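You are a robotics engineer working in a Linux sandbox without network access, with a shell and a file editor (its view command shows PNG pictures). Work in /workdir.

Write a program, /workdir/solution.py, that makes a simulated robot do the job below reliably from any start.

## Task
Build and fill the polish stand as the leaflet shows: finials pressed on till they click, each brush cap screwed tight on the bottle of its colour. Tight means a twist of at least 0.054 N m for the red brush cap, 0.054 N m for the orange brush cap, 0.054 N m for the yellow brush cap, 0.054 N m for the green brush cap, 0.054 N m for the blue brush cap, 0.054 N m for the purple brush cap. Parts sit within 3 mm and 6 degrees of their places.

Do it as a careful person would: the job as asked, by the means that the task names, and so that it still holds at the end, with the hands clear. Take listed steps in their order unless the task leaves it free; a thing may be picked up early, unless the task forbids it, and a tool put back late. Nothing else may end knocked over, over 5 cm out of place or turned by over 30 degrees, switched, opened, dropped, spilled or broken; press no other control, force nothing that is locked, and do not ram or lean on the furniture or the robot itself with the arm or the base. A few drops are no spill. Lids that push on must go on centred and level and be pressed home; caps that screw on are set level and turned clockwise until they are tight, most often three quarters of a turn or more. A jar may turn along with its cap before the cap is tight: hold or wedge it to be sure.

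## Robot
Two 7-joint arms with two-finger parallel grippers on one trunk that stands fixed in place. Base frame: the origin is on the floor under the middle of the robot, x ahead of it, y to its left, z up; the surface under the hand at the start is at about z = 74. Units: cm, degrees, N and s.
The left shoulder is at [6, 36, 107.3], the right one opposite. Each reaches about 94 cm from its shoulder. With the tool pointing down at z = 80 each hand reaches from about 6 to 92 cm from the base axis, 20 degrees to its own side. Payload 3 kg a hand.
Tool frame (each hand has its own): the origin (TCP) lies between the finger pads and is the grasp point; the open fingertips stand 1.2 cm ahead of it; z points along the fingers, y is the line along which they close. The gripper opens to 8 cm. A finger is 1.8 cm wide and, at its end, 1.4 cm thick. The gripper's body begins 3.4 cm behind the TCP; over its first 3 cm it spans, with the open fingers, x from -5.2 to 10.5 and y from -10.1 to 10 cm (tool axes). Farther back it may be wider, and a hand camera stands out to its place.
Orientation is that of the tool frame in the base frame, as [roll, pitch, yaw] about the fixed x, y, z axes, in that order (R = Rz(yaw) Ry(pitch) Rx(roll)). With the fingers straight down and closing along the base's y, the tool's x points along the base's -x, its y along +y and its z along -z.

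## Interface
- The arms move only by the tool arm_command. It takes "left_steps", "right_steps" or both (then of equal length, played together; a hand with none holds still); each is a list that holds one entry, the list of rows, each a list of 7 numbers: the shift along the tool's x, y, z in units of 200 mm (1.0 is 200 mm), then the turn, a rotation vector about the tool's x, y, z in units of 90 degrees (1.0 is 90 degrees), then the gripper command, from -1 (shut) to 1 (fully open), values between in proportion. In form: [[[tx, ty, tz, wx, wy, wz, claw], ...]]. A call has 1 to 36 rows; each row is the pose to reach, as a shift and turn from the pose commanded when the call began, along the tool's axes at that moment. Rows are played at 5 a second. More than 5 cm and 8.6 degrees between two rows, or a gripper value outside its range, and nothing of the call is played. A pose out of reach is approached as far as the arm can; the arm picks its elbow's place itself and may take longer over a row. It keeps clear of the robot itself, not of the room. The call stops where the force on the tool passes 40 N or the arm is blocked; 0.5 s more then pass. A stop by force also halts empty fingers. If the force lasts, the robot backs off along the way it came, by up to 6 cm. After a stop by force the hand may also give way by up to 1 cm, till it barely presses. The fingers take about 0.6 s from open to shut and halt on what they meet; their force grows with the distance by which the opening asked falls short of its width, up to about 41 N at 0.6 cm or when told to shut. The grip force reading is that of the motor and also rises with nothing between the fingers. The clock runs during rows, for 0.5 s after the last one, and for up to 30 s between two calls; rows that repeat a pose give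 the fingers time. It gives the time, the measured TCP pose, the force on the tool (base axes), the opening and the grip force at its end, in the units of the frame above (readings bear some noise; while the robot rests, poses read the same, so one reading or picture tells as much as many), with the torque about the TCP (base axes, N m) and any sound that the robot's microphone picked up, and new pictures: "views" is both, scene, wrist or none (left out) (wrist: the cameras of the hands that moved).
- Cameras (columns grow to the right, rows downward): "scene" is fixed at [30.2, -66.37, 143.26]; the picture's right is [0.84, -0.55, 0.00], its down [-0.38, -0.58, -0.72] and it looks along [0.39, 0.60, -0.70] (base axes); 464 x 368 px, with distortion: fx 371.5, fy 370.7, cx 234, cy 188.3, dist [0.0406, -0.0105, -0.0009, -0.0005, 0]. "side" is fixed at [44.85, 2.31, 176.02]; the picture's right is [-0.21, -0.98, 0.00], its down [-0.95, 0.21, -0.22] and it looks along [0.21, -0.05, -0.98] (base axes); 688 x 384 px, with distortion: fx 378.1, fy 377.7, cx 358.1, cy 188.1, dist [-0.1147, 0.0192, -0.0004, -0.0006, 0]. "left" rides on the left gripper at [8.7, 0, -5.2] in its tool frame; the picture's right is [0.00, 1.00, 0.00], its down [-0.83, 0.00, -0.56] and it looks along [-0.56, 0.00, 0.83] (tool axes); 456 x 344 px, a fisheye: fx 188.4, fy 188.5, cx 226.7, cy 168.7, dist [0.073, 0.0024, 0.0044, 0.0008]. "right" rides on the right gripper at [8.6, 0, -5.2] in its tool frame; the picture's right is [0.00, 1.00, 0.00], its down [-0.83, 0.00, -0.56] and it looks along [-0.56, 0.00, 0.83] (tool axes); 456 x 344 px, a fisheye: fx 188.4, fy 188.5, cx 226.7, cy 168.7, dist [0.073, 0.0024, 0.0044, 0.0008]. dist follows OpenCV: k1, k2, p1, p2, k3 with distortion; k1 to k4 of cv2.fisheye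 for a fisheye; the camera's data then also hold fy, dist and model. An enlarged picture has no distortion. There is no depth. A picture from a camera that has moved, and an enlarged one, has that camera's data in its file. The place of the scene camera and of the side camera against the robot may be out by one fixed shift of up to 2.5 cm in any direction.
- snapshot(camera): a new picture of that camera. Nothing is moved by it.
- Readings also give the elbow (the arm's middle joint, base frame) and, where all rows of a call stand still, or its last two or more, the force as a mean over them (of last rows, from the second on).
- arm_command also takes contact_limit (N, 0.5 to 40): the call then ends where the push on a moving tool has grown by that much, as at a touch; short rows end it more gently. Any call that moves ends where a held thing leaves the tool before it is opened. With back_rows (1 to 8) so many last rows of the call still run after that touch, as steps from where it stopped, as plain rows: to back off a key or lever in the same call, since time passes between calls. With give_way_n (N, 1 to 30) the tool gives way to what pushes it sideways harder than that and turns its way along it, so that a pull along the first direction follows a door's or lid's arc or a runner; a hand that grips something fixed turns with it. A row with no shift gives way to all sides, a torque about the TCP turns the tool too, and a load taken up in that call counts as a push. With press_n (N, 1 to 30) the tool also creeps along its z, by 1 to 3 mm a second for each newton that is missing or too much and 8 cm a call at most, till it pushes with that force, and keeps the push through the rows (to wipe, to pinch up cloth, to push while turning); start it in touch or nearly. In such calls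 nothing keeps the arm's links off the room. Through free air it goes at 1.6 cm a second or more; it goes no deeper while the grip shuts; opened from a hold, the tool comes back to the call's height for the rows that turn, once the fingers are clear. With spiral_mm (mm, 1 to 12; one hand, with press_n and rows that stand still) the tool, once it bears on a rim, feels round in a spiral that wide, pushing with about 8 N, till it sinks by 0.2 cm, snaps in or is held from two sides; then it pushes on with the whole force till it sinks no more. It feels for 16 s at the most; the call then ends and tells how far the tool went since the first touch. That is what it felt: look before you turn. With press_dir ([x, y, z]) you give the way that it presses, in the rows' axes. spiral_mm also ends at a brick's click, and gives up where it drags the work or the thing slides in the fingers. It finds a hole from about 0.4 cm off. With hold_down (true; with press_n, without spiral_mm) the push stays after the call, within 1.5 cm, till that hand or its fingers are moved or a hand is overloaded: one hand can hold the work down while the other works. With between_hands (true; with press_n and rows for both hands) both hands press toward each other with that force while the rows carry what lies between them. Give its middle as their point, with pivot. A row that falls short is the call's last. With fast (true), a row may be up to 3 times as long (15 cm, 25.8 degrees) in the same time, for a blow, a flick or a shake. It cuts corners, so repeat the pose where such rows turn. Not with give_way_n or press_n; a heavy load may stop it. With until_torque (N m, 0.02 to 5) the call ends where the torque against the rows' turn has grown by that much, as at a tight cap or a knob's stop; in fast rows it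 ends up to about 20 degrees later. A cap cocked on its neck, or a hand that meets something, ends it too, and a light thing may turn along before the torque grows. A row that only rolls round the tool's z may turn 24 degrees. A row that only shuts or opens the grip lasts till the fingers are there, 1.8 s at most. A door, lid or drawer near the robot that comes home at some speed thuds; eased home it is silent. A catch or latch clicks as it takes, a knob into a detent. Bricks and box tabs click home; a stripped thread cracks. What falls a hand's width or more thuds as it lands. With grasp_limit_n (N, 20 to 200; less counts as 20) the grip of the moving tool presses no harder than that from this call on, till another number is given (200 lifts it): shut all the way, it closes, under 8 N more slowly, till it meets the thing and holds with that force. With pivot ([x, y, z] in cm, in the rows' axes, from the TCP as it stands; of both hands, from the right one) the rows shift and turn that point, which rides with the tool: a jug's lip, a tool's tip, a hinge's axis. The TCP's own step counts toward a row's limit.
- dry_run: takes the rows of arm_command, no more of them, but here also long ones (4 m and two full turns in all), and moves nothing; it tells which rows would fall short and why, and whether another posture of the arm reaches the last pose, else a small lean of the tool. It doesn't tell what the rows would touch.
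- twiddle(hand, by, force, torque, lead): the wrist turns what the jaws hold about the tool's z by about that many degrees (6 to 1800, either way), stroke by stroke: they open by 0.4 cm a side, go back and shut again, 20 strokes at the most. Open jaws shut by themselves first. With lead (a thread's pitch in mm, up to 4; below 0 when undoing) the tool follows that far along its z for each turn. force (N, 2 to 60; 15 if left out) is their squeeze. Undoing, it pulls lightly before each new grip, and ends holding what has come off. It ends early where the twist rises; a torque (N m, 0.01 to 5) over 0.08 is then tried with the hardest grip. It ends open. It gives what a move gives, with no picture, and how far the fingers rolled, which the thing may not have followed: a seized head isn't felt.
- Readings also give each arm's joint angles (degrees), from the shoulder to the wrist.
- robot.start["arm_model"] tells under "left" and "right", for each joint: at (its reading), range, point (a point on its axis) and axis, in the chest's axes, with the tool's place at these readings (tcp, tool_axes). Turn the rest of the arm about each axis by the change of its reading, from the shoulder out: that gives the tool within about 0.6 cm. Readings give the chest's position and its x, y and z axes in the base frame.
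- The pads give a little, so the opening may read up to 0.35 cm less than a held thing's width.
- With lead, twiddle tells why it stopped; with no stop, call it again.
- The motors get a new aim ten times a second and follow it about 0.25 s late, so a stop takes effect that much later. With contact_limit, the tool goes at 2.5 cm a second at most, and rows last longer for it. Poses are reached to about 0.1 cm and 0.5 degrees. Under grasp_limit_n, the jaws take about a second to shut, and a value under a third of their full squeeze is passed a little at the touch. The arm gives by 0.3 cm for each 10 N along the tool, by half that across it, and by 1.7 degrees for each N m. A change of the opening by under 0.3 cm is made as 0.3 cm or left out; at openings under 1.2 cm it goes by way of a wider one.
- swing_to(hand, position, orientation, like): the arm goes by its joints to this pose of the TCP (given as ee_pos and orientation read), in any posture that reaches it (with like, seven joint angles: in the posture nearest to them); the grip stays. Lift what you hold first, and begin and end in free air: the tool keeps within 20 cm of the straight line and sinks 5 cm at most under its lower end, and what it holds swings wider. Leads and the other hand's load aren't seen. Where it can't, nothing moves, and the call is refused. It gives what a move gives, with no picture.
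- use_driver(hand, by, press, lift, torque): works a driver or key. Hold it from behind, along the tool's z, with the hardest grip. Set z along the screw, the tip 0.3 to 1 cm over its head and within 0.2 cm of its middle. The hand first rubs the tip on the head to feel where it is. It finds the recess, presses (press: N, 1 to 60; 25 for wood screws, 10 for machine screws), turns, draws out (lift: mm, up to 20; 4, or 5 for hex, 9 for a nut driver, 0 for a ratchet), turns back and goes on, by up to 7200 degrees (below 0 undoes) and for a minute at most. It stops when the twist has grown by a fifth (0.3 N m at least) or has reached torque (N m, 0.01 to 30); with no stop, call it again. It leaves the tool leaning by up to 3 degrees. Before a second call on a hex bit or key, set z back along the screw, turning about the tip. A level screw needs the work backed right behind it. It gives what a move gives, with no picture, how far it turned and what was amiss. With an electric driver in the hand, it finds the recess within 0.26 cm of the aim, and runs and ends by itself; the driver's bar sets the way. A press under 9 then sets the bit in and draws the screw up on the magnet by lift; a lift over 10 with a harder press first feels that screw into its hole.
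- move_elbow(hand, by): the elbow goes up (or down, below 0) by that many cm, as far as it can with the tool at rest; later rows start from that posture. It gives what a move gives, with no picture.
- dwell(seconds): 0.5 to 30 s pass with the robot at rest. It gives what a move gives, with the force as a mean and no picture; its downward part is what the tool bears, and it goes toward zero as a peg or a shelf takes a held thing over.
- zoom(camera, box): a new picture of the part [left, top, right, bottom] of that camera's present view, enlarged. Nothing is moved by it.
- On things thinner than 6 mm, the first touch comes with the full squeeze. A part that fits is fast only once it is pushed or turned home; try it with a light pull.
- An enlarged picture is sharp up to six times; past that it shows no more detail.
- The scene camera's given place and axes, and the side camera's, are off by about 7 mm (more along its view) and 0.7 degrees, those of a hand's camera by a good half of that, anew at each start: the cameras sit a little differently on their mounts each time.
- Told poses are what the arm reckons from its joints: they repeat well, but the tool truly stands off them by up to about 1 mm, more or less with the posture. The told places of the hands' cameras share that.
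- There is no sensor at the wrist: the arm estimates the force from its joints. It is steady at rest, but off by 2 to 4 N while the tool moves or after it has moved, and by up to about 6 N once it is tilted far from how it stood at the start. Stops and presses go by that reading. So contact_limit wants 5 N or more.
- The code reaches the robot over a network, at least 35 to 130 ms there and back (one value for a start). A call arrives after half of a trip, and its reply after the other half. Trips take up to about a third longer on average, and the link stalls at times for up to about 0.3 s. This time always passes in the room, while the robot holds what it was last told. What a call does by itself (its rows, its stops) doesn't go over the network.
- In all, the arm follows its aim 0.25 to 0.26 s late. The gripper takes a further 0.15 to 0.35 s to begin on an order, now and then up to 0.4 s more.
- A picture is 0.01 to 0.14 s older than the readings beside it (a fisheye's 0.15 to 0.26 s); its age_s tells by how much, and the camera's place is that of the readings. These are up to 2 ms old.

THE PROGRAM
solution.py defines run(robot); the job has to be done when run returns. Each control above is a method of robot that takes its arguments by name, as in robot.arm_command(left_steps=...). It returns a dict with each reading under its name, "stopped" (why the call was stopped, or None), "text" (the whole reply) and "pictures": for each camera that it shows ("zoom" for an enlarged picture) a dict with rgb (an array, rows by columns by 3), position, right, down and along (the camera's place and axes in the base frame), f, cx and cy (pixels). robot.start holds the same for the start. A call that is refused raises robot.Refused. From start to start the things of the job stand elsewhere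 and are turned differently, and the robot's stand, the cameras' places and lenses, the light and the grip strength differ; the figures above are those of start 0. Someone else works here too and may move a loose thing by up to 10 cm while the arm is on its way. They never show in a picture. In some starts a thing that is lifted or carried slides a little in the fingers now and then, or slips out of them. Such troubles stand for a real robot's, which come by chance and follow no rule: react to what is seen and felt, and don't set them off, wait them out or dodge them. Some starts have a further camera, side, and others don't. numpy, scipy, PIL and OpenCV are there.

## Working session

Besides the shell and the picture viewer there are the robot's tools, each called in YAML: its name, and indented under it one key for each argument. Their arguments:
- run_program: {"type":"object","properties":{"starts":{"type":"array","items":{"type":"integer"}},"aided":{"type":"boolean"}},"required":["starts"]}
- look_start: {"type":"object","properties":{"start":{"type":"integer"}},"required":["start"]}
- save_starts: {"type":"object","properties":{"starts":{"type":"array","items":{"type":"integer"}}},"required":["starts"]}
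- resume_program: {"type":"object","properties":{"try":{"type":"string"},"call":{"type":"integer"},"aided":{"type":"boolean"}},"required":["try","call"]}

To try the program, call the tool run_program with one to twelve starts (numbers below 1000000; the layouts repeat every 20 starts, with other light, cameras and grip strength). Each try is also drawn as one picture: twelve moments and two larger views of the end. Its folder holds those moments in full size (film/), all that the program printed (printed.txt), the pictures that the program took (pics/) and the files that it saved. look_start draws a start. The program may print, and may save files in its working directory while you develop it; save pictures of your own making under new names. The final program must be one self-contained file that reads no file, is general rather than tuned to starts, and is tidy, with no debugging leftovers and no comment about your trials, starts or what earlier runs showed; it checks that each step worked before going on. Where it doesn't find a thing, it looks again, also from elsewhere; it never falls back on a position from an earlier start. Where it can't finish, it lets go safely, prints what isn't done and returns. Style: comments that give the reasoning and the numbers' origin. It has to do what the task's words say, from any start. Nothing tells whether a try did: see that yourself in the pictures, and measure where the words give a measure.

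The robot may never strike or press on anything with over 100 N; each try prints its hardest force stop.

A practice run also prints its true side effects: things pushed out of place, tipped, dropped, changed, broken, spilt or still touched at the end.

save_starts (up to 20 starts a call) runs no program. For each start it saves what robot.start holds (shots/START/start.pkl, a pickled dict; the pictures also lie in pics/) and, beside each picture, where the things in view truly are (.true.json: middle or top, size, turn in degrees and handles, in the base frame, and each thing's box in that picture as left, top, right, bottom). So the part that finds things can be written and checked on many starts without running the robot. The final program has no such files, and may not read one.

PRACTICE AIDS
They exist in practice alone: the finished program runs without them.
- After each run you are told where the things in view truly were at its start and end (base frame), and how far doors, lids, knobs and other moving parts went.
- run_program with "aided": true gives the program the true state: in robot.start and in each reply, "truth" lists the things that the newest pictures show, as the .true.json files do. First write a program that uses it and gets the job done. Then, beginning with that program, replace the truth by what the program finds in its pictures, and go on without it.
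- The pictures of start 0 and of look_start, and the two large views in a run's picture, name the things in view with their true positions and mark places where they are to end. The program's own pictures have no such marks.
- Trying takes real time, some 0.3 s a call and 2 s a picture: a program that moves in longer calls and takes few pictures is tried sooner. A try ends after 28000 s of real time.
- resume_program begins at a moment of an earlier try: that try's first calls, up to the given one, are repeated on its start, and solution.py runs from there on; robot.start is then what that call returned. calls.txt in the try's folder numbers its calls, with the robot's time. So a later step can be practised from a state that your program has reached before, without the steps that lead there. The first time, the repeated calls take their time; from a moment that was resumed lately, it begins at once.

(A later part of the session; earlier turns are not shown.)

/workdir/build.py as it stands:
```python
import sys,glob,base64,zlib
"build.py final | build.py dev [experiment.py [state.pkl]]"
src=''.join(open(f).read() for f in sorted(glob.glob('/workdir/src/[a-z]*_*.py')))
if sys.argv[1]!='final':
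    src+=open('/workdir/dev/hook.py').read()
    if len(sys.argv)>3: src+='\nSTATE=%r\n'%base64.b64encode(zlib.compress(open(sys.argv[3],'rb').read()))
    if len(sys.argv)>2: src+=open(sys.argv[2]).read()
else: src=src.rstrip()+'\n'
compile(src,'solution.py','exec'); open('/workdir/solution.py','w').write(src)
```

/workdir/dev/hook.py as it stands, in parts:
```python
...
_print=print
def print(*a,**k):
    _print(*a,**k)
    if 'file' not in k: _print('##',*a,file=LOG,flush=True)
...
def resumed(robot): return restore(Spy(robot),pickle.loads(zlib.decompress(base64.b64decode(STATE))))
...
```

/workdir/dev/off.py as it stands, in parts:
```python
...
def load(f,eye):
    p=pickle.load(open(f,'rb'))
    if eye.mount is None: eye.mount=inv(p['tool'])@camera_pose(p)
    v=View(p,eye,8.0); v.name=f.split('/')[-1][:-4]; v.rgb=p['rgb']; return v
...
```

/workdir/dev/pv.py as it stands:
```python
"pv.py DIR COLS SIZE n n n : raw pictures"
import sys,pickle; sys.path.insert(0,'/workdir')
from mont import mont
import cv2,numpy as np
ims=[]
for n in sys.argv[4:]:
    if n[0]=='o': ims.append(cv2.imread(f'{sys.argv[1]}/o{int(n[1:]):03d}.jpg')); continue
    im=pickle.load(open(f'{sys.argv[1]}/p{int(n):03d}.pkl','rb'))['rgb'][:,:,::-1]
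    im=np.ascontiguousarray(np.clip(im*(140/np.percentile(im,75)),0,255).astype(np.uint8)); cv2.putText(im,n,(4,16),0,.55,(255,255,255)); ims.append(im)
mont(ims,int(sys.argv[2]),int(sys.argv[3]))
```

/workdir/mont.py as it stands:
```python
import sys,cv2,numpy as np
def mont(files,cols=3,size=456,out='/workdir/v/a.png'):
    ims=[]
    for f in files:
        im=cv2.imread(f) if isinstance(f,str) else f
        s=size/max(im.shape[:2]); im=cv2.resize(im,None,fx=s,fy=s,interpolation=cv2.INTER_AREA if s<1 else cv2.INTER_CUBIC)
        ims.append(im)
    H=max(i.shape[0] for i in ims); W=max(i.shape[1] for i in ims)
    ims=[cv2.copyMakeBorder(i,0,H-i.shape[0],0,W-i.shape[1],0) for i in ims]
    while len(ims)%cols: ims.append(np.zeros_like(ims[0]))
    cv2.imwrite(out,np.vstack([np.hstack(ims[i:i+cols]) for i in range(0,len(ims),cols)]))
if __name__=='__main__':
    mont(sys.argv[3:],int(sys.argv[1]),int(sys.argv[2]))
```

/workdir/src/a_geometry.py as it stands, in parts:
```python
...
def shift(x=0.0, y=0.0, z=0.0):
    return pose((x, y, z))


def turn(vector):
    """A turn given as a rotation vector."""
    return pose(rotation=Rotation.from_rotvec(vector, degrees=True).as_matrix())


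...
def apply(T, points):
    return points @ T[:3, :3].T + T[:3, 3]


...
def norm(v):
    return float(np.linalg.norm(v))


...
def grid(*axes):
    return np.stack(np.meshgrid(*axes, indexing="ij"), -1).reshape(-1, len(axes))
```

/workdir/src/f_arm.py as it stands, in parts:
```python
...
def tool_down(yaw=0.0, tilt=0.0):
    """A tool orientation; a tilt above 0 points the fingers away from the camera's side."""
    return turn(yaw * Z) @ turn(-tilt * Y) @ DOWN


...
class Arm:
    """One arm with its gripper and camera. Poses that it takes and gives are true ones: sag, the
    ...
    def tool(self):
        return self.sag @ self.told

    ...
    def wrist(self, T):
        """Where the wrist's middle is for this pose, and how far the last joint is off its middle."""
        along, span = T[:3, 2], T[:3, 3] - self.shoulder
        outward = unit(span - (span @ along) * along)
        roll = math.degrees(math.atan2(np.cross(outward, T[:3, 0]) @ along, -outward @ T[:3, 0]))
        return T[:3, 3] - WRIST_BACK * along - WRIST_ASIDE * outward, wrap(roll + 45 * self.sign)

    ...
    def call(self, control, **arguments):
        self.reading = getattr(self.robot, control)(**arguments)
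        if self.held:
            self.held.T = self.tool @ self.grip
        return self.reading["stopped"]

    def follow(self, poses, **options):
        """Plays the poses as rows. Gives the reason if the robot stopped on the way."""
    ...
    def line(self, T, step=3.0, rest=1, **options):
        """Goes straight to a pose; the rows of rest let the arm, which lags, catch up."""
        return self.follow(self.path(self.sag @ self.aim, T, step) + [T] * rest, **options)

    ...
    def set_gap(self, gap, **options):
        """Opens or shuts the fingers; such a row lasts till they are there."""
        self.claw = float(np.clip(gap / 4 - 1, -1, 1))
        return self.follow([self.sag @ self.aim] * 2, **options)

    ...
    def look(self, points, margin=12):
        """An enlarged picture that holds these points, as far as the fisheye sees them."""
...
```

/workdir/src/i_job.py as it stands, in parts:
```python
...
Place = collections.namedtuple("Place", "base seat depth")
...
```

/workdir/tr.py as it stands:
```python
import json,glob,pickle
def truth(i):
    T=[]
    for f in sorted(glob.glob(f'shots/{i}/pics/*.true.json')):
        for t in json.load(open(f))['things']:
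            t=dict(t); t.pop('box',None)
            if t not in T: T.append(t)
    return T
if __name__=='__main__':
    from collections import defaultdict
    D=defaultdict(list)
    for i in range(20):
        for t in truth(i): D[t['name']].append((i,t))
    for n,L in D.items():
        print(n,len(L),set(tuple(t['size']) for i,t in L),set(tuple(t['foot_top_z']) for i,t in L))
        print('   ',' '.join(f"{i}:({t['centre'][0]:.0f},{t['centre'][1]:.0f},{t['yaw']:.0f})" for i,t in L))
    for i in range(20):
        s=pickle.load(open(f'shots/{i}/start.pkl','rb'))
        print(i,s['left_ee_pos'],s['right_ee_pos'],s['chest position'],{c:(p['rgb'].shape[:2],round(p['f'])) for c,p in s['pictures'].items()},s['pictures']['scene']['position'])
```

resume_program:
  try: "016_start41"
  call: 246

```text
start 41: the program ran to its end; ended at 431 s after 29 calls; force stops 0; side effects: ps orange cap is still touched; picture: runs/018_start41/film.png
truly, at the start (base frame, cm): marble slab middle [62.9, -17.1, 78.0], turned -93.0 degrees; riser block middle [74.5, -42.4, 75.7], turned -83.0 degrees; well bar middle [47.7, -39.9, 74.7], turned -85.0 degrees; well bar middle [59.2, -44.2, 74.7], turned -77.0 degrees; colour sign middle [83.3, 3.1, 82.6], turned -108.0 degrees; red polish bottle middle [63.9, 10.6, 76.3], turned -105.0 degrees; orange polish bottle middle [51.1, -2.0, 76.3], turned -100.0 degrees; yellow polish bottle middle [54.6, 15.8, 76.3], turned -116.0 degrees; green polish bottle middle [47.6, 17.1, 76.3], turned -62.0 degrees; blue polish bottle middle [57.2, -1.1, 76.3], turned -111.0 degrees; purple polish bottle middle [62.8, 1.4, 76.3], turned -112.0 degrees; brass finial middle [79.8, -21.5, 74.9], turned -69.0 degrees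; brass finial middle [82.2, -13.7, 74.9], turned -92.0 degrees; red brush cap middle [73.3, 15.3, 77.8], turned -90.0 degrees; orange brush cap middle [73.4, 2.7, 77.8], turned -90.0 degrees; yellow brush cap middle [73.2, 23.7, 77.8], turned -90.0 degrees
truly, at the end (base frame, cm): marble slab middle [62.9, -17.1, 78.0], turned -93.0 degrees; riser block middle [64.1, -17.2, 77.9], turned -93.0 degrees; well bar middle [57.9, -16.8, 76.9], turned -93.0 degrees; well bar middle [64.1, -17.2, 80.3], turned -93.0 degrees; colour sign middle [83.3, 3.1, 82.6], turned -108.0 degrees; red polish bottle middle [58.3, -10.8, 78.5], turned -93.0 degrees; orange polish bottle middle [58.0, -16.9, 78.5], turned 176.0 degrees; yellow polish bottle middle [57.6, -22.8, 78.5], turned 177.0 degrees; green polish bottle middle [64.4, -11.2, 81.9], turned -93.0 degrees; blue polish bottle middle [64.1, -17.2, 81.9], turned -93.0 degrees; purple polish bottle middle [63.8, -23.2, 81.9], turned -93.0 degrees; brass finial middle [64.7, -7.4, 82.0], turned -42.0 degrees; brass finial middle [63.6, -27.0, 82.0], turned -35.0 degrees; red brush cap middle [73.3, 15.3, 77.8], turned -90.0 degrees; orange brush cap middle [58.0, -16.9, 80.7], turned -138.0 degrees; yellow brush cap middle [73.2, 23.7, 77.8], turned -90.0 degrees
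time_s: 431.3
left_ee_pos: [57.97, -16.74, 82.99]
left_orientation: [180.0, 0.2, 86.2]
left_contact_force: [0.3, 2.4, 7.2]
left_mean force: [0.24, 2.46, 7.28]
left_ft_torque: [-0.18, 0.11, 0.07]
left_finger_gap: 1.68
left_grip_force: 41.1
left_joint angles: [42.9, 51.3, 3.3, 76.5, -3.0, 52.2, -46.9]
left_elbow: [27.49, 15.31, 120.59]
right_ee_pos: [46.08, -52.0, 106.02]
right_orientation: [179.8, -0.2, 179.8]
right_contact_force: [-1.5, -0.4, 0.9]
right_mean force: [-1.53, -0.44, 0.9]
right_ft_torque: [0.02, -0.17, 0.05]
right_finger_gap: 3.28
right_grip_force: 0.1
right_joint angles: [-11.6, -19.3, -9.7, 140.7, -3.6, 58.8, -18.7]
right_elbow: [3.0, -36.79, 139.81]
left joints allow a turn about the tool's z of: [180.0, -180.0]
chest position: [-0.02, 0.02, 107.3]
chest axes: [[1.0, 0.0, 0.0002], [0.0, 1.0, -0.0001], [-0.0002, 0.0001, 1.0]]
```

```bash
cd /workdir && d=$(ls -d runs/* | tail -1); echo $d; sed -n '1,/saved/p' $d/log.txt | cut -c1-200; tail -1 $d/calls.txt;  python3 dev/pv.py $d 4 400 o2 o4 7 8
```

```text
runs/018_start41
  > plan orange cap left [  0.     0.     2.7   68.88 166.3    0.  ] 0.44
1 396 r  13  [46.1, -52.01, 105.99] [179.8, -0.3, 179.9] F [-0.9, -1.1, 0.5] g 3.28 0.1 
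2 397 l  2  [45.93, 52.03, 106.07] [-179.9, 0.0, 179.9] F [0.9, 0.6, -1.9] g 2.92 0.1 
3 401 l  18  [73.29, 2.77, 86.13] [-179.8, 0.1, 135.1] F [1.3, 1.7, -0.9] g 2.92 0.1 
  > confirm orange cap 1.00 [ 0.01  0.    0.    0.    0.   -0.  ]
   measure [1] sag [ 0.03 -0.01 -0.01] orange cap 0.96/44 [-0.02  0.02 -0.07]
5 403 l  3 {'contact_limit': 10} [73.32, 2.74, 83.67] [-179.8, 0.1, 135.1] F [1.3, 2.1, -1.1] g 2.92 0.2 
6 406 l  11 {'contact_limit': 10} [73.3, 2.77, 80.12] [-179.8, 0.1, 135.1] F [-1.1, 1.2, -0.4] g 2.92 0.1 
7 407 l  2  [73.3, 2.77, 80.12] [-179.8, 0.1, 135.1] F [-1.0, 1.2, -0.3] g 1.68 40.8 
   measure [2] sag [ 0.01 -0.05 -0.  ] orange cap 0.86/15 [ 0.02 -0.02  0.07]
  > grip [-0.09 -0.02  0.01 -0.15  0.1   0.09]
9 409 l  6  [73.33, 2.73, 84.12] [-179.8, 0.1, 135.1] F [0.8, 0.6, -0.4] g 1.68 41.4 
11 410 l  2  [73.32, 2.76, 91.57] [-179.9, 0.0, 135.1] F [1.7, 0.5, -0.9] g 1.68 40.8 
12 412 l  7  [58.0, -16.77, 91.62] [-179.9, 0.1, 86.7] F [2.7, 0.2, 0.8] g 1.68 41.5 
13 413 l  4  [58.0, -16.75, 87.62] [-179.9, 0.1, 86.7] F [2.1, 0.7, -1.4] g 1.68 40.7 
  > in hand 0.94 [ 0.07  0.   -0.05 -0.04 -0.3  -0.  ]
   measure [5, 4] sag [ 0.06  0.01 -0.04] slab 0.98/82 [-0.02 -0.03  0.14] riser 0.98/36 [0.   0.02 0.18] well bar 0.90/143 [-0.04  0.01  0.05] well bar 0.75/91 [-0.03  0.08  0.25] orange bottle 0.98/
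   measure [5, 4] sag [ 0.06  0.   -0.06] slab 0.96/83 [ 0. -0. -0.] riser 0.92/35 [-0.01  0.02  0.  ] well bar 0.83/137 [-0.01  0.01 -0.  ] well bar 0.63/91 [0.   0.02 0.11] orange bottle 0.95/202 [ 
17 416 l  6  [57.92, -16.68, 86.74] [-179.9, 0.1, 86.2] F [1.1, 1.9, -1.0] g 1.68 41.3 
18 419 l  15 {'contact_limit': 8} [57.93, -16.68, 83.9] [-179.9, 0.1, 86.2] F [1.0, 0.6, 0.7] g 1.68 41.1 
  > in [-0.02 -0.02  0.28  0.01 -0.1  -0.23]
20 421 l  5  [57.93, -16.68, 83.71] [-179.9, 0.1, 86.2] F [1.0, 0.2, 0.9] g 1.68 41.1 
  > h 0.10 [-0.02 -0.02  0.09  0.01 -0.1  -0.23]
21 422 l  4  [57.93, -16.69, 83.59] [-179.9, 0.1, 86.2] F [1.3, 0.6, 0.3] g 1.68 40.7 
  > h -0.05 [-0.02 -0.03 -0.03  0.01 -0.1  -0.23]
22 423 l  4  [57.93, -16.68, 83.37] [-179.9, 0.1, 86.2] F [0.9, 1.1, -0.3] g 1.68 41.4 
  > h -0.20 [-0.02 -0.02 -0.25  0.01 -0.1  -0.23]
23 425 l  4  [57.93, -16.67, 83.3] [-179.9, 0.1, 86.2] F [1.3, 0.6, -0.3] g 1.68 40.5 
  > h -0.35 [-0.03 -0.02 -0.32  0.01 -0.1  -0.23]
24 426 l  4  [57.91, -16.69, 83.14] [-179.9, 0.1, 86.2] F [1.1, 0.7, 0.2] g 1.68 40.8 
  > h -0.50 [-0.03 -0.04 -0.48  0.01 -0.1  -0.23]
25 427 l  4  [57.92, -16.7, 83.0] [-179.9, 0.1, 86.2] F [1.4, 1.6, -1.1] g 1.68 41.1 
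  > h -0.65 [-0.02 -0.04 -0.62  0.01 -0.1  -0.23]
26 429 l  4  [57.94, -16.72, 83.0] [-179.9, 0.1, 86.2] F [0.8, 2.3, 2.8] g 1.68 41.4 
  > h -0.80 [ 0.01 -0.04 -0.62  0.01 -0.1  -0.23]
27 430 l  4  [57.96, -16.74, 83.0] [-179.9, 0.1, 86.2] F [0.4, 2.7, 4.4] g 1.68 41.2 
  > h -0.95 [ 0.04 -0.04 -0.62  0.01 -0.1  -0.23]
28 431 l  4  [57.97, -16.74, 82.99] [180.0, 0.2, 86.2] F [0.3, 2.4, 7.2] g 1.68 41.1 
  > h -1.10 [ 0.05 -0.03 -0.63  0.01 -0.25 -0.23]
== saved cap call 29
275 431.4 s zoom
```

View /workdir/v/a.png

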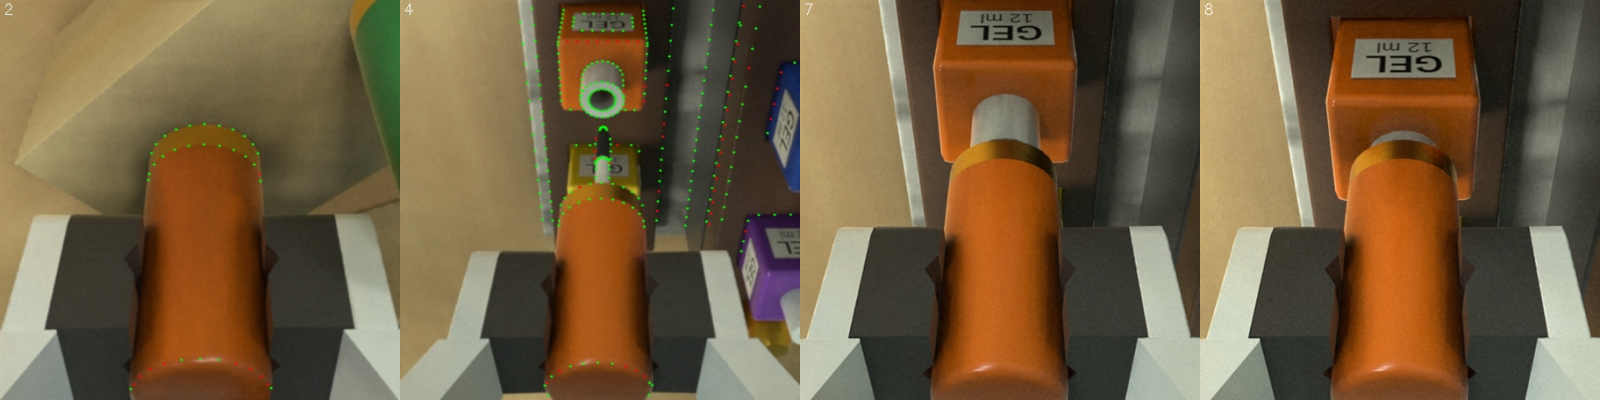

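```bash
cd /workdir && cat > dev/x5.py <<'E'
def run(robot):
    j=resumed(robot); t=j.caps['orange']; b=j.bottles['orange']; arm=j.left; place=Place(b,shift(z=4.7)@inv(shift(z=4.7))@inv(b.T)@t.T,2.8)
    arm.line(shift(z=-.1)@arm.tool,.2); arm.held=None
    box=apply(t.T,grid((-1,1),(-1,1),(-2,3.5)))
    for k in range(4):
        r=arm.robot.twiddle(hand='left',by=180,force=15,torque=0.07,lead=2.5); arm.reading=r; arm.aim=arm.told; print(r['left_ft_torque'],[k for k in r if k not in robot.start]); arm.look(box)
E
python3 build.py dev dev/x5.py runs/018_start41/st_cap.pkl
```

```text
(no output)
```

resume_program:
  try: "018_start41"
  call: 275

```text
start 41: the program ran to its end; ended at 503 s after 9 calls; force stops 0; side effects: none; picture: runs/019_start41/film.png
truly, at the start (base frame, cm): marble slab middle [62.9, -17.1, 78.0], turned -93.0 degrees; riser block middle [74.5, -42.4, 75.7], turned -83.0 degrees; well bar middle [47.7, -39.9, 74.7], turned -85.0 degrees; well bar middle [59.2, -44.2, 74.7], turned -77.0 degrees; colour sign middle [83.3, 3.1, 82.6], turned -108.0 degrees; red polish bottle middle [63.9, 10.6, 76.3], turned -105.0 degrees; orange polish bottle middle [51.1, -2.0, 76.3], turned -100.0 degrees; yellow polish bottle middle [54.6, 15.8, 76.3], turned -116.0 degrees; green polish bottle middle [47.6, 17.1, 76.3], turned -62.0 degrees; blue polish bottle middle [57.2, -1.1, 76.3], turned -111.0 degrees; purple polish bottle middle [62.8, 1.4, 76.3], turned -112.0 degrees; brass finial middle [79.8, -21.5, 74.9], turned -69.0 degrees; brass finial middle [82.2, -13.7, 74.9], turned -92.0 degrees; red brush cap middle [73.3, 15.3, 77.8], turned -90.0 degrees; orange brush cap middle [73.4, 2.7, 77.8], turned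 -90.0 degrees; yellow brush cap middle [73.2, 23.7, 77.8], turned -90.0 degrees
truly, at the end (base frame, cm): marble slab middle [62.9, -17.1, 78.0], turned -93.0 degrees; riser block middle [64.1, -17.2, 77.9], turned -93.0 degrees; well bar middle [57.9, -16.8, 76.9], turned -94.0 degrees; well bar middle [64.1, -17.2, 80.3], turned -93.0 degrees; colour sign middle [83.3, 3.1, 82.6], turned -108.0 degrees; red polish bottle middle [58.3, -10.8, 78.6], turned -93.0 degrees; orange polish bottle middle [57.9, -16.9, 78.5], turned 176.0 degrees; yellow polish bottle middle [57.6, -22.8, 78.6], turned 177.0 degrees; green polish bottle middle [64.4, -11.2, 81.9], turned -93.0 degrees; blue polish bottle middle [64.1, -17.2, 81.9], turned -93.0 degrees; purple polish bottle middle [63.8, -23.2, 81.9], turned -93.0 degrees; brass finial middle [64.7, -7.4, 82.0], turned -42.0 degrees; brass finial middle [63.6, -27.0, 82.0], turned -35.0 degrees; red brush cap middle [73.3, 15.3, 77.8], turned -90.0 degrees; orange brush cap middle [57.9, -16.9, 80.2], turned 41.0 degrees; yellow brush cap middle [73.2, 23.7, 77.8], turned -90.0 degrees
[-0.18, -0.01, 0.06] ['left_mean force', 'right_mean force', 'fingers rolled', 'strokes']
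[-0.07, 0.01, 0.01] ['left_mean force', 'right_mean force', 'fingers rolled', 'strokes']
[0.03, -0.04, 0.01] ['left_mean force', 'right_mean force', 'fingers rolled', 'strokes']
[-0.02, 0.1, 0.11] ['left_mean force', 'right_mean force', 'fingers rolled', 'strokes']
```

```bash
cd /workdir && d=$(ls -d runs/* | tail -1); echo $d; cat $d/log.txt | cut -c1-600; python3 dev/pv.py $d 4 400 1 2 3 4
```

```text
runs/019_start41
1 432 l  3  [58.0, -16.77, 83.0] [-179.9, 0.1, 86.2] F [0.7, 2.4, 1.5] g 1.68 41.0 
2 449 l twiddle  {'hand': 'left', 'by': 180, 'force': 15, 'torque': 0.07, 'lead': 2.5} [57.99, -16.74, 82.83] [-179.9, 0.0, 85.8] F [0.4, 1.4, -0.1] g 2.8 0.1 fingers rolled: 180.0 | strokes: 3
## [-0.18, -0.01, 0.06] ['left_mean force', 'right_mean force', 'fingers rolled', 'strokes']
4 466 l twiddle  {'hand': 'left', 'by': 180, 'force': 15, 'torque': 0.07, 'lead': 2.5} [57.93, -16.74, 82.73] [179.6, -0.2, 85.8] F [0.7, 1.6, -1.9] g 2.8 0.0 fingers rolled: 180.0 | strokes: 3
## [-0.07, 0.01, 0.01] ['left_mean force', 'right_mean force', 'fingers rolled', 'strokes']
6 491 l twiddle  {'hand': 'left', 'by': 180, 'force': 15, 'torque': 0.07, 'lead': 2.5} [57.89, -16.78, 82.62] [179.6, -0.2, 84.7] F [1.4, 0.1, -0.7] g 2.8 0.1 fingers rolled: 167.0 | strokes: 4 | stopped: the twist at the wrist rose to the torque asked for
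## [0.03, -0.04, 0.01] ['left_mean force', 'right_mean force', 'fingers rolled', 'strokes']
8 503 l twiddle  {'hand': 'left', 'by': 180, 'force': 15, 'torque': 0.07, 'lead': 2.5} [57.88, -16.79, 82.64] [179.6, -0.3, 74.6] F [1.7, 0.4, -1.8] g 2.8 0.1 fingers rolled: 2.0 | strokes: 2 | stopped: the twist at the wrist rose to the torque asked for
## [-0.02, 0.1, 0.11] ['left_mean force', 'right_mean force', 'fingers rolled', 'strokes']
```

View /workdir/v/a.png

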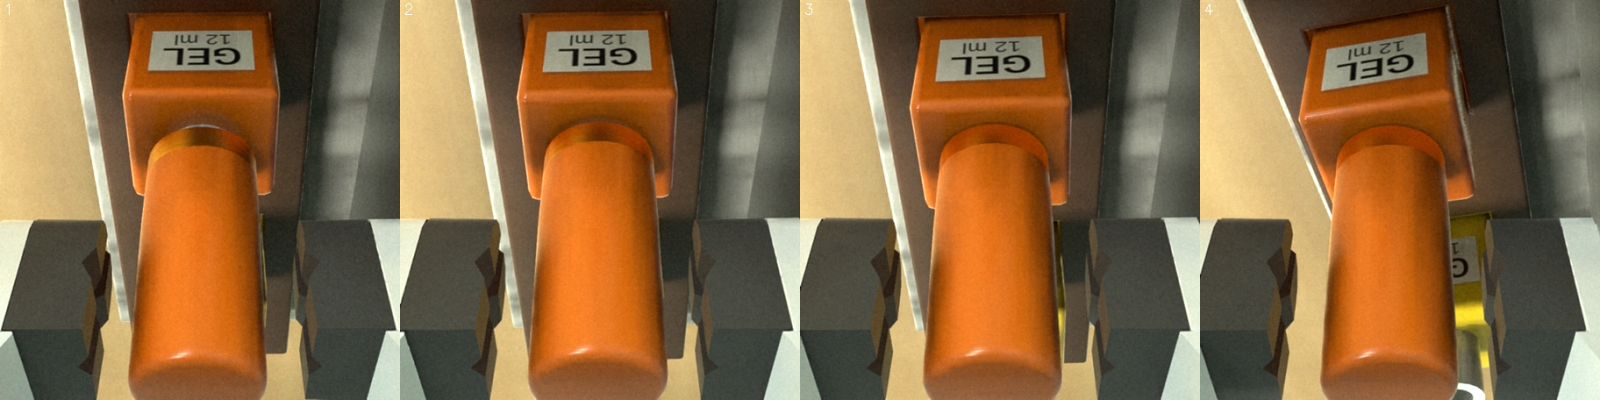

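```bash
cd /workdir && cat > dev/x5.py <<'E'
def run(robot):
    j=resumed(robot); t=j.caps['orange']; b=j.bottles['orange']; arm=j.left
    arm.line(shift(z=-.1)@arm.tool,.2); arm.held=None
    arm.call('twiddle',hand='left',by=490,force=15,torque=0.07,lead=3); arm.aim=arm.told
    arm.set_gap(0)
    for k in range(36):
        st=6 if k<5 else 2.5 if k<26 else 8
        T=arm.sag@arm.aim@shift(z=.3*st/360)@turn(st*Z)
        arm.follow([T]*5,views='wrist'); r=arm.reading
        tr=[(x['name'][7:10],x['yaw'],x['centre'][2]) for x in r.get('truth',[]) if 'orange' in x['name']]
        _print(k,r['left_orientation'][2],r['left_ft_torque'][2],r['left_contact_force'][2],tr,r.get('heard',''))
E
python3 build.py dev dev/x5.py runs/018_start41/st_cap.pkl
```

```text
(no output)
```

resume_program:
  try: "018_start41"
  call: 275
  aided: true

```text
start 41: the program ran to its end; ended at 511 s after 39 calls; force stops 0; side effects: ps orange cap is still touched; picture: runs/020_start41/film.png
truly, at the start (base frame, cm): marble slab middle [62.9, -17.1, 78.0], turned -93.0 degrees; riser block middle [74.5, -42.4, 75.7], turned -83.0 degrees; well bar middle [47.7, -39.9, 74.7], turned -85.0 degrees; well bar middle [59.2, -44.2, 74.7], turned -77.0 degrees; colour sign middle [83.3, 3.1, 82.6], turned -108.0 degrees; red polish bottle middle [63.9, 10.6, 76.3], turned -105.0 degrees; orange polish bottle middle [51.1, -2.0, 76.3], turned -100.0 degrees; yellow polish bottle middle [54.6, 15.8, 76.3], turned -116.0 degrees; green polish bottle middle [47.6, 17.1, 76.3], turned -62.0 degrees; blue polish bottle middle [57.2, -1.1, 76.3], turned -111.0 degrees; purple polish bottle middle [62.8, 1.4, 76.3], turned -112.0 degrees; brass finial middle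 [79.8, -21.5, 74.9], turned -69.0 degrees; brass finial middle [82.2, -13.7, 74.9], turned -92.0 degrees; red brush cap middle [73.3, 15.3, 77.8], turned -90.0 degrees; orange brush cap middle [73.4, 2.7, 77.8], turned -90.0 degrees; yellow brush cap middle [73.2, 23.7, 77.8], turned -90.0 degrees
truly, at the end (base frame, cm): marble slab middle [62.9, -17.1, 78.0], turned -93.0 degrees; riser block middle [64.1, -17.2, 77.9], turned -93.0 degrees; well bar middle [58.0, -16.8, 76.9], turned -93.0 degrees; well bar middle [64.1, -17.2, 80.3], turned -93.0 degrees; colour sign middle [83.3, 3.1, 82.6], turned -108.0 degrees; red polish bottle middle [58.3, -10.8, 78.6], turned -93.0 degrees; orange polish bottle middle [58.0, -16.7, 78.6], turned 174.0 degrees; yellow polish bottle middle [57.6, -22.8, 78.6], turned 176.0 degrees; green polish bottle middle [64.4, -11.2, 81.9], turned -93.0 degrees; blue polish bottle middle [64.1, -17.2, 81.9], turned -93.0 degrees; purple polish bottle middle [63.8, -23.2, 81.9], turned -93.0 degrees; brass finial middle [64.7, -7.4, 82.0], turned -42.0 degrees; brass finial middle [63.6, -27.0, 82.0], turned -35.0 degrees; red brush cap middle [73.3, 15.3, 77.8], turned -90.0 degrees; orange brush cap middle [58.0, -16.7, 80.3], turned 39.0 degrees; yellow brush cap middle [73.2, 23.7, 77.8], turned -90.0 degrees
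0 -49.9 0.02 -0.1 [('pol', 177.0, 78.6), ('bru', 86.0, 80.3)] 
1 -56.3 0.16 -1.0 [('pol', 177.0, 78.6), ('bru', 79.0, 80.3)] 
2 -62.0 0.05 0.0 [('pol', 176.0, 78.6), ('bru', 74.0, 80.3)] 
3 -68.2 0.01 -1.1 [('pol', 176.0, 78.6), ('bru', 67.0, 80.3)] 
4 -74.3 0.14 -1.2 [('pol', 176.0, 78.6), ('bru', 61.0, 80.3)] 
5 -76.4 0.06 0.7 [('pol', 176.0, 78.6), ('bru', 59.0, 80.3)] 
6 -79.2 0.05 0.5 [('pol', 174.0, 78.6), ('bru', 56.0, 80.3)] 
7 -81.9 0.09 0.7 [('pol', 174.0, 78.6), ('bru', 54.0, 80.3)] 
8 -84.2 0.13 0.7 [('pol', 174.0, 78.6), ('bru', 51.0, 80.3)] 
9 -86.8 -0.02 -1.5 [('pol', 174.0, 78.6), ('bru', 49.0, 80.3)] 
10 -89.2 0.05 -1.5 [('pol', 174.0, 78.6), ('bru', 46.0, 80.3)] 
11 -91.7 0.01 -0.8 [('pol', 174.0, 78.6), ('bru', 44.0, 80.3)] 
12 -94.1 0.17 -0.6 [('pol', 174.0, 78.6), ('bru', 41.0, 80.3)] 
13 -96.5 0.14 0.0 [('pol', 174.0, 78.6), ('bru', 39.0, 80.3)] 
14 -98.7 0.28 -0.3 [('pol', 173.0, 78.6), ('bru', 38.0, 80.3)] 
15 -101.2 0.33 0.5 [('pol', 173.0, 78.6), ('bru', 38.0, 80.3)] 
16 -102.6 0.32 -0.8 [('pol', 173.0, 78.6), ('bru', 38.0, 80.3)] 
17 -102.7 0.3 -0.6 [('pol', 174.0, 78.6), ('bru', 38.0, 80.3)] 
18 -102.7 0.29 -0.6 [('pol', 174.0, 78.6), ('bru', 39.0, 80.3)] 
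19 -102.7 0.3 -0.8 [('pol', 174.0, 78.6), ('bru', 39.0, 80.3)] 
20 -102.7 0.29 -0.8 [('pol', 174.0, 78.6), ('bru', 39.0, 80.3)] 
21 -102.7 0.29 -0.7 [('pol', 174.0, 78.6), ('bru', 39.0, 80.3)] 
22 -102.7 0.26 -0.5 [('pol', 174.0, 78.6), ('bru', 39.0, 80.3)] 
23 -102.7 0.28 -0.8 [('pol', 174.0, 78.6), ('bru', 39.0, 80.3)] 
24 -102.7 0.27 -0.7 [('pol', 174.0, 78.6), ('bru', 39.0, 80.3)] 
25 -102.7 0.27 -0.7 [('pol', 174.0, 78.6), ('bru', 39.0, 80.3)] 
26 -102.7 0.26 -0.5 [('pol', 174.0, 78.6), ('bru', 39.0, 80.3)] 
27 -102.7 0.27 -0.6 [('pol', 174.0, 78.6), ('bru', 39.0, 80.3)] 
28 -102.7 0.26 -0.7 [('pol', 174.0, 78.6), ('bru', 39.0, 80.3)] 
29 -102.7 0.24 -0.7 [('pol', 174.0, 78.6), ('bru', 39.0, 80.3)] 
30 -102.7 0.25 -0.6 [('pol', 174.0, 78.6), ('bru', 39.0, 80.3)] 
31 -102.7 0.25 -0.6 [('pol', 174.0, 78.6), ('bru', 39.0, 80.3)] 
32 -102.7 0.22 -0.7 [('pol', 174.0, 78.6), ('bru', 39.0, 80.3)] 
33 -102.7 0.25 -0.6 [('pol', 174.0, 78.6), ('bru', 39.0, 80.3)] 
34 -102.8 0.24 -0.8 [('pol', 174.0, 78.6), ('bru', 39.0, 80.3)] 
35 -102.7 0.26 -0.6 [('pol', 174.0, 78.6), ('bru', 39.0, 80.3)]
```

```bash
cd /workdir && cat > dev/x5.py <<'E'
def run(robot):
    j=resumed(robot); t=j.caps['orange']; b=j.bottles['orange']; arm=j.left
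    arm.line(shift(z=-.1)@arm.tool,.2); arm.held=None
    def show(k):
        arm.aim=arm.told; a=arm.reading; arm.follow([arm.sag@arm.aim]*2,views='wrist'); r=arm.reading
        _print(k,a['left_orientation'][2],a['left_ft_torque'][2],a.get('fingers rolled'),a.get('strokes'),a['stopped'],[(x['name'][7:10],x['yaw']) for x in r.get('truth',[]) if 'orange' in x['name'] or 'slab' in x['name']],a.get('heard',''))
    for q in (0.12,0.2,0.3):
        arm.call('twiddle',hand='left',by=720,force=15,torque=q,lead=3); show(q)
    arm.line(arm.tool@turn(-40*Z)); arm.set_gap(0)
    for k in range(14):
        arm.follow([arm.sag@arm.aim@turn(2*Z)]*5); show(k)
E
python3 build.py dev dev/x5.py runs/018_start41/st_cap.pkl
```

```text
(no output)
```

resume_program:
  try: "018_start41"
  call: 275
  aided: true

```text
start 41: the program ran to its end; ended at 566 s after 37 calls; force stops 0; side effects: ps orange cap is still touched; picture: runs/021_start41/film.png
truly, at the start (base frame, cm): marble slab middle [62.9, -17.1, 78.0], turned -93.0 degrees; riser block middle [74.5, -42.4, 75.7], turned -83.0 degrees; well bar middle [47.7, -39.9, 74.7], turned -85.0 degrees; well bar middle [59.2, -44.2, 74.7], turned -77.0 degrees; colour sign middle [83.3, 3.1, 82.6], turned -108.0 degrees; red polish bottle middle [63.9, 10.6, 76.3], turned -105.0 degrees; orange polish bottle middle [51.1, -2.0, 76.3], turned -100.0 degrees; yellow polish bottle middle [54.6, 15.8, 76.3], turned -116.0 degrees; green polish bottle middle [47.6, 17.1, 76.3], turned -62.0 degrees; blue polish bottle middle [57.2, -1.1, 76.3], turned -111.0 degrees; purple polish bottle middle [62.8, 1.4, 76.3], turned -112.0 degrees; brass finial middle [79.8, -21.5, 74.9], turned -69.0 degrees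; brass finial middle [82.2, -13.7, 74.9], turned -92.0 degrees; red brush cap middle [73.3, 15.3, 77.8], turned -90.0 degrees; orange brush cap middle [73.4, 2.7, 77.8], turned -90.0 degrees; yellow brush cap middle [73.2, 23.7, 77.8], turned -90.0 degrees
truly, at the end (base frame, cm): marble slab middle [62.9, -17.1, 78.0], turned -93.0 degrees; riser block middle [64.1, -17.2, 77.9], turned -93.0 degrees; well bar middle [57.9, -16.8, 76.9], turned -94.0 degrees; well bar middle [64.1, -17.2, 80.3], turned -93.0 degrees; colour sign middle [83.3, 3.1, 82.6], turned -108.0 degrees; red polish bottle middle [58.3, -10.8, 78.6], turned -93.0 degrees; orange polish bottle middle [57.9, -16.8, 78.6], turned 174.0 degrees; yellow polish bottle middle [57.6, -22.8, 78.6], turned 177.0 degrees; green polish bottle middle [64.4, -11.2, 81.9], turned -93.0 degrees; blue polish bottle middle [64.1, -17.2, 81.9], turned -93.0 degrees; purple polish bottle middle [63.8, -23.2, 81.9], turned -93.0 degrees; brass finial middle [64.7, -7.4, 82.0], turned -42.0 degrees; brass finial middle [63.6, -27.0, 82.0], turned -35.0 degrees; red brush cap middle [73.3, 15.3, 77.8], turned -90.0 degrees; orange brush cap middle [57.9, -16.8, 80.3], turned 53.0 degrees; yellow brush cap middle [73.2, 23.7, 77.8], turned -90.0 degrees
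0.12 64.9 -0.01 532.0 6 the twist at the wrist rose to the torque asked for [('sla', -93.0), ('pol', 175.0), ('bru', 40.0)] 
0.2 44.5 -0.04 9.0 2 the twist at the wrist rose to the torque asked for [('sla', -93.0), ('pol', 175.0), ('bru', 40.0)] 
0.3 97.9 0.14 125.0 5 the twist at the wrist rose to the torque asked for [('sla', -93.0), ('pol', 175.0), ('bru', 41.0)] 
0 136.0 0.03 None None None [('sla', -93.0), ('pol', 178.0), ('bru', 79.0)] 
1 133.9 0.01 None None None [('sla', -93.0), ('pol', 175.0), ('bru', 77.0)] 
2 132.0 -0.05 None None None [('sla', -93.0), ('pol', 174.0), ('bru', 75.0)] 
3 130.0 -0.06 None None None [('sla', -93.0), ('pol', 174.0), ('bru', 73.0)] 
4 128.1 0.05 None None None [('sla', -93.0), ('pol', 174.0), ('bru', 71.0)] 
5 126.2 0.04 None None None [('sla', -93.0), ('pol', 174.0), ('bru', 69.0)] 
6 123.8 0.03 None None None [('sla', -93.0), ('pol', 174.0), ('bru', 67.0)] 
7 122.0 0.06 None None None [('sla', -93.0), ('pol', 174.0), ('bru', 65.0)] 
8 120.1 0.07 None None None [('sla', -93.0), ('pol', 174.0), ('bru', 63.0)] 
9 118.0 0.01 None None None [('sla', -93.0), ('pol', 174.0), ('bru', 61.0)] 
10 116.2 0.07 None None None [('sla', -93.0), ('pol', 174.0), ('bru', 59.0)] 
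11 114.0 0.07 None None None [('sla', -93.0), ('pol', 174.0), ('bru', 57.0)] 
12 112.1 0.05 None None None [('sla', -93.0), ('pol', 174.0), ('bru', 55.0)] 
13 109.9 0.18 None None None [('sla', -93.0), ('pol', 174.0), ('bru', 53.0)]
```

```bash
cd /workdir && cat > dev/u4.py <<'E'
exec(open('/workdir/dev/rp.py').read())
import tr
class R: pass
for i in range(20):
    R.start=pickle.load(open(f'shots/{i}/start.pkl','rb')); arms=[Arm(R,'right'),Arm(R,'left')]
    L={t['name']:t for t in tr.truth(i)}
    if 'colour sign' not in L:
        print(i,'no truth'); continue
    s=L['colour sign']; T=shift(*s['centre'][:2],74.4)@turn(s['yaw']*Z); out=[]
    for a in arms:
        best=[]
        for side in(1,-1):
          for phi in range(0,91,15):
            for z in(15.4,12):
                if phi<45 and z<15: continue
                G=T@shift(5.9*side,0,z)@tool_down(90-90*side,-phi)@shift(z=-.4)
                w,roll=a.wrist(G); best.append((round(norm(w-a.shoulder),1),side,phi,z,round(roll)))
        out.append(min(best))
    print(i,s['centre'][:2],s['yaw'],L['marble slab']['centre'][:2],L['marble slab']['yaw'],out)
E
OMP_NUM_THREADS=1 python3 dev/u4.py; python3 -c "
import pickle;s=pickle.load(open('/workdir/shots/0/start.pkl','rb'));print(s['arm_model']['left'])"
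```

```text
0 [93.0, 7.6] -100.0 [62.2, -5.0] -88.0 [(77.2, 1, 75, 15.4, -132), (81.9, -1, 15, 15.4, 136)]
1 [83.3, 3.0] -108.0 [62.9, -17.1] -93.0 [(64.2, 1, 75, 15.4, -133), (75.0, -1, 0, 15.4, 136)]
2 [81.3, 2.8] -89.0 [67.9, -20.0] -93.0 [(68.8, 1, 60, 15.4, -135), (67.1, -1, 60, 15.4, 134)]
3 [82.8, -1.3] -91.0 [61.9, -17.4] -92.0 [(68.8, 1, 60, 15.4, -135), (70.0, -1, 60, 15.4, 135)]
4 [83.6, 7.0] -86.0 [65.7, -17.1] -97.0 [(73.2, 1, 60, 15.4, -135), (67.7, -1, 60, 15.4, 134)]
5 [82.5, 7.1] -101.0 [68.5, -19.4] -91.0 [(66.7, 1, 75, 15.4, -132), (71.9, -1, 15, 15.4, 137)]
6 [88.6, 2.3] -74.0 [67.2, -17.1] -84.0 [(81.2, 1, 30, 15.4, -134), (68.8, -1, 75, 15.4, 132)]
7 [84.9, 3.9] -100.0 [68.5, -18.1] -98.0 [(68.5, 1, 75, 15.4, -131), (74.5, -1, 30, 15.4, 136)]
8 [94.9, -17.8] -111.0 [64.2, -27.9] -66.0 [(72.3, 1, 60, 15.4, -140), (93.5, -1, 30, 15.4, 136)]
9 [86.4, -0.2] -87.0 [63.0, -18.3] -108.0 [(74.1, 1, 60, 15.4, -133), (71.8, -1, 60, 15.4, 137)]
10 [91.7, 19.7] -117.0 [66.7, 1.5] -97.0 [(76.2, 1, 75, 15.4, -140), (75.1, 1, 45, 15.4, -45)]
11 [84.7, 7.1] -98.0 [67.7, -17.2] -91.0 [(69.8, 1, 75, 15.4, -131), (73.2, -1, 30, 15.4, 136)]
12 [88.1, -1.5] -110.0 [67.2, -18.6] -99.0 [(67.2, 1, 75, 15.4, -133), (81.3, -1, 0, 15.4, 136)]
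13 [90.3, 0.3] -78.0 [67.5, -17.4] -90.0 [(81.2, 1, 30, 15.4, -136), (72.2, -1, 75, 15.4, 131)]
14 [83.1, 7.3] -97.0 [64.0, -20.4] -90.0 [(68.7, 1, 75, 15.4, -131), (71.3, -1, 30, 15.4, 137)]
15 [86.3, 5.1] -81.0 [61.0, -17.6] -84.0 [(77.3, 1, 45, 15.4, -137), (68.7, -1, 60, 15.4, 138)]
16 [84.7, 2.8] -67.0 [64.5, -19.6] -80.0 [(78.9, 1, 0, 15.4, -134), (62.8, -1, 75, 15.4, 133)]
17 [89.9, -0.9] -100.0 [63.3, -18.4] -83.0 [(72.5, 1, 60, 15.4, -140), (80.3, -1, 45, 15.4, 134)]
18 [88.5, 1.8] -59.0 [63.7, -17.1] -103.0 [(81.5, -1, 15, 15.4, 45), (64.7, -1, 75, 15.4, 135)]
19 [86.6, 4.9] -67.0 [64.5, -17.4] -99.0 [(81.4, 1, 0, 15.4, -135), (64.2, -1, 75, 15.4, 132)]
{'at': [2.62, -0.21, 1.25, 129.24, 0.0, 50.98, 3.89], 'range': [[-164.0, 164.0], [-99.0, 99.0], [-164.0, 164.0], [6.0, 174.0], [-164.0, 164.0], [-33.0, 179.0], [-209.0, 119.0]], 'point': [[6.0, 36.0, 0.0], [6.0, 36.0, 0.0], [5.88, 36.01, 31.6], [14.11, 35.45, 31.63], [49.06, 33.09, 13.86], [49.06, 33.09, 13.86], [57.84, 32.49, 3.16]], 'axis': [[0.0, 0.0, -1.0], [0.0458, 0.999, 0.0], [0.0037, -0.0002, -1.0], [0.0675, 0.9977, 0.0001], [-0.7751, 0.0524, 0.6297], [0.0675, 0.9977, 0.0001], [0.0002, -0.0001, 1.0]], 'slides': [False, False, False, False, False, False, False], 'tcp': [57.84, 32.49, -6.84], 'tool_axes': [[-1.0, -0.0003, 0.0002], [-0.0003, 1.0, 0.0001], [-0.0002, 0.0001, -1.0]]}
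```

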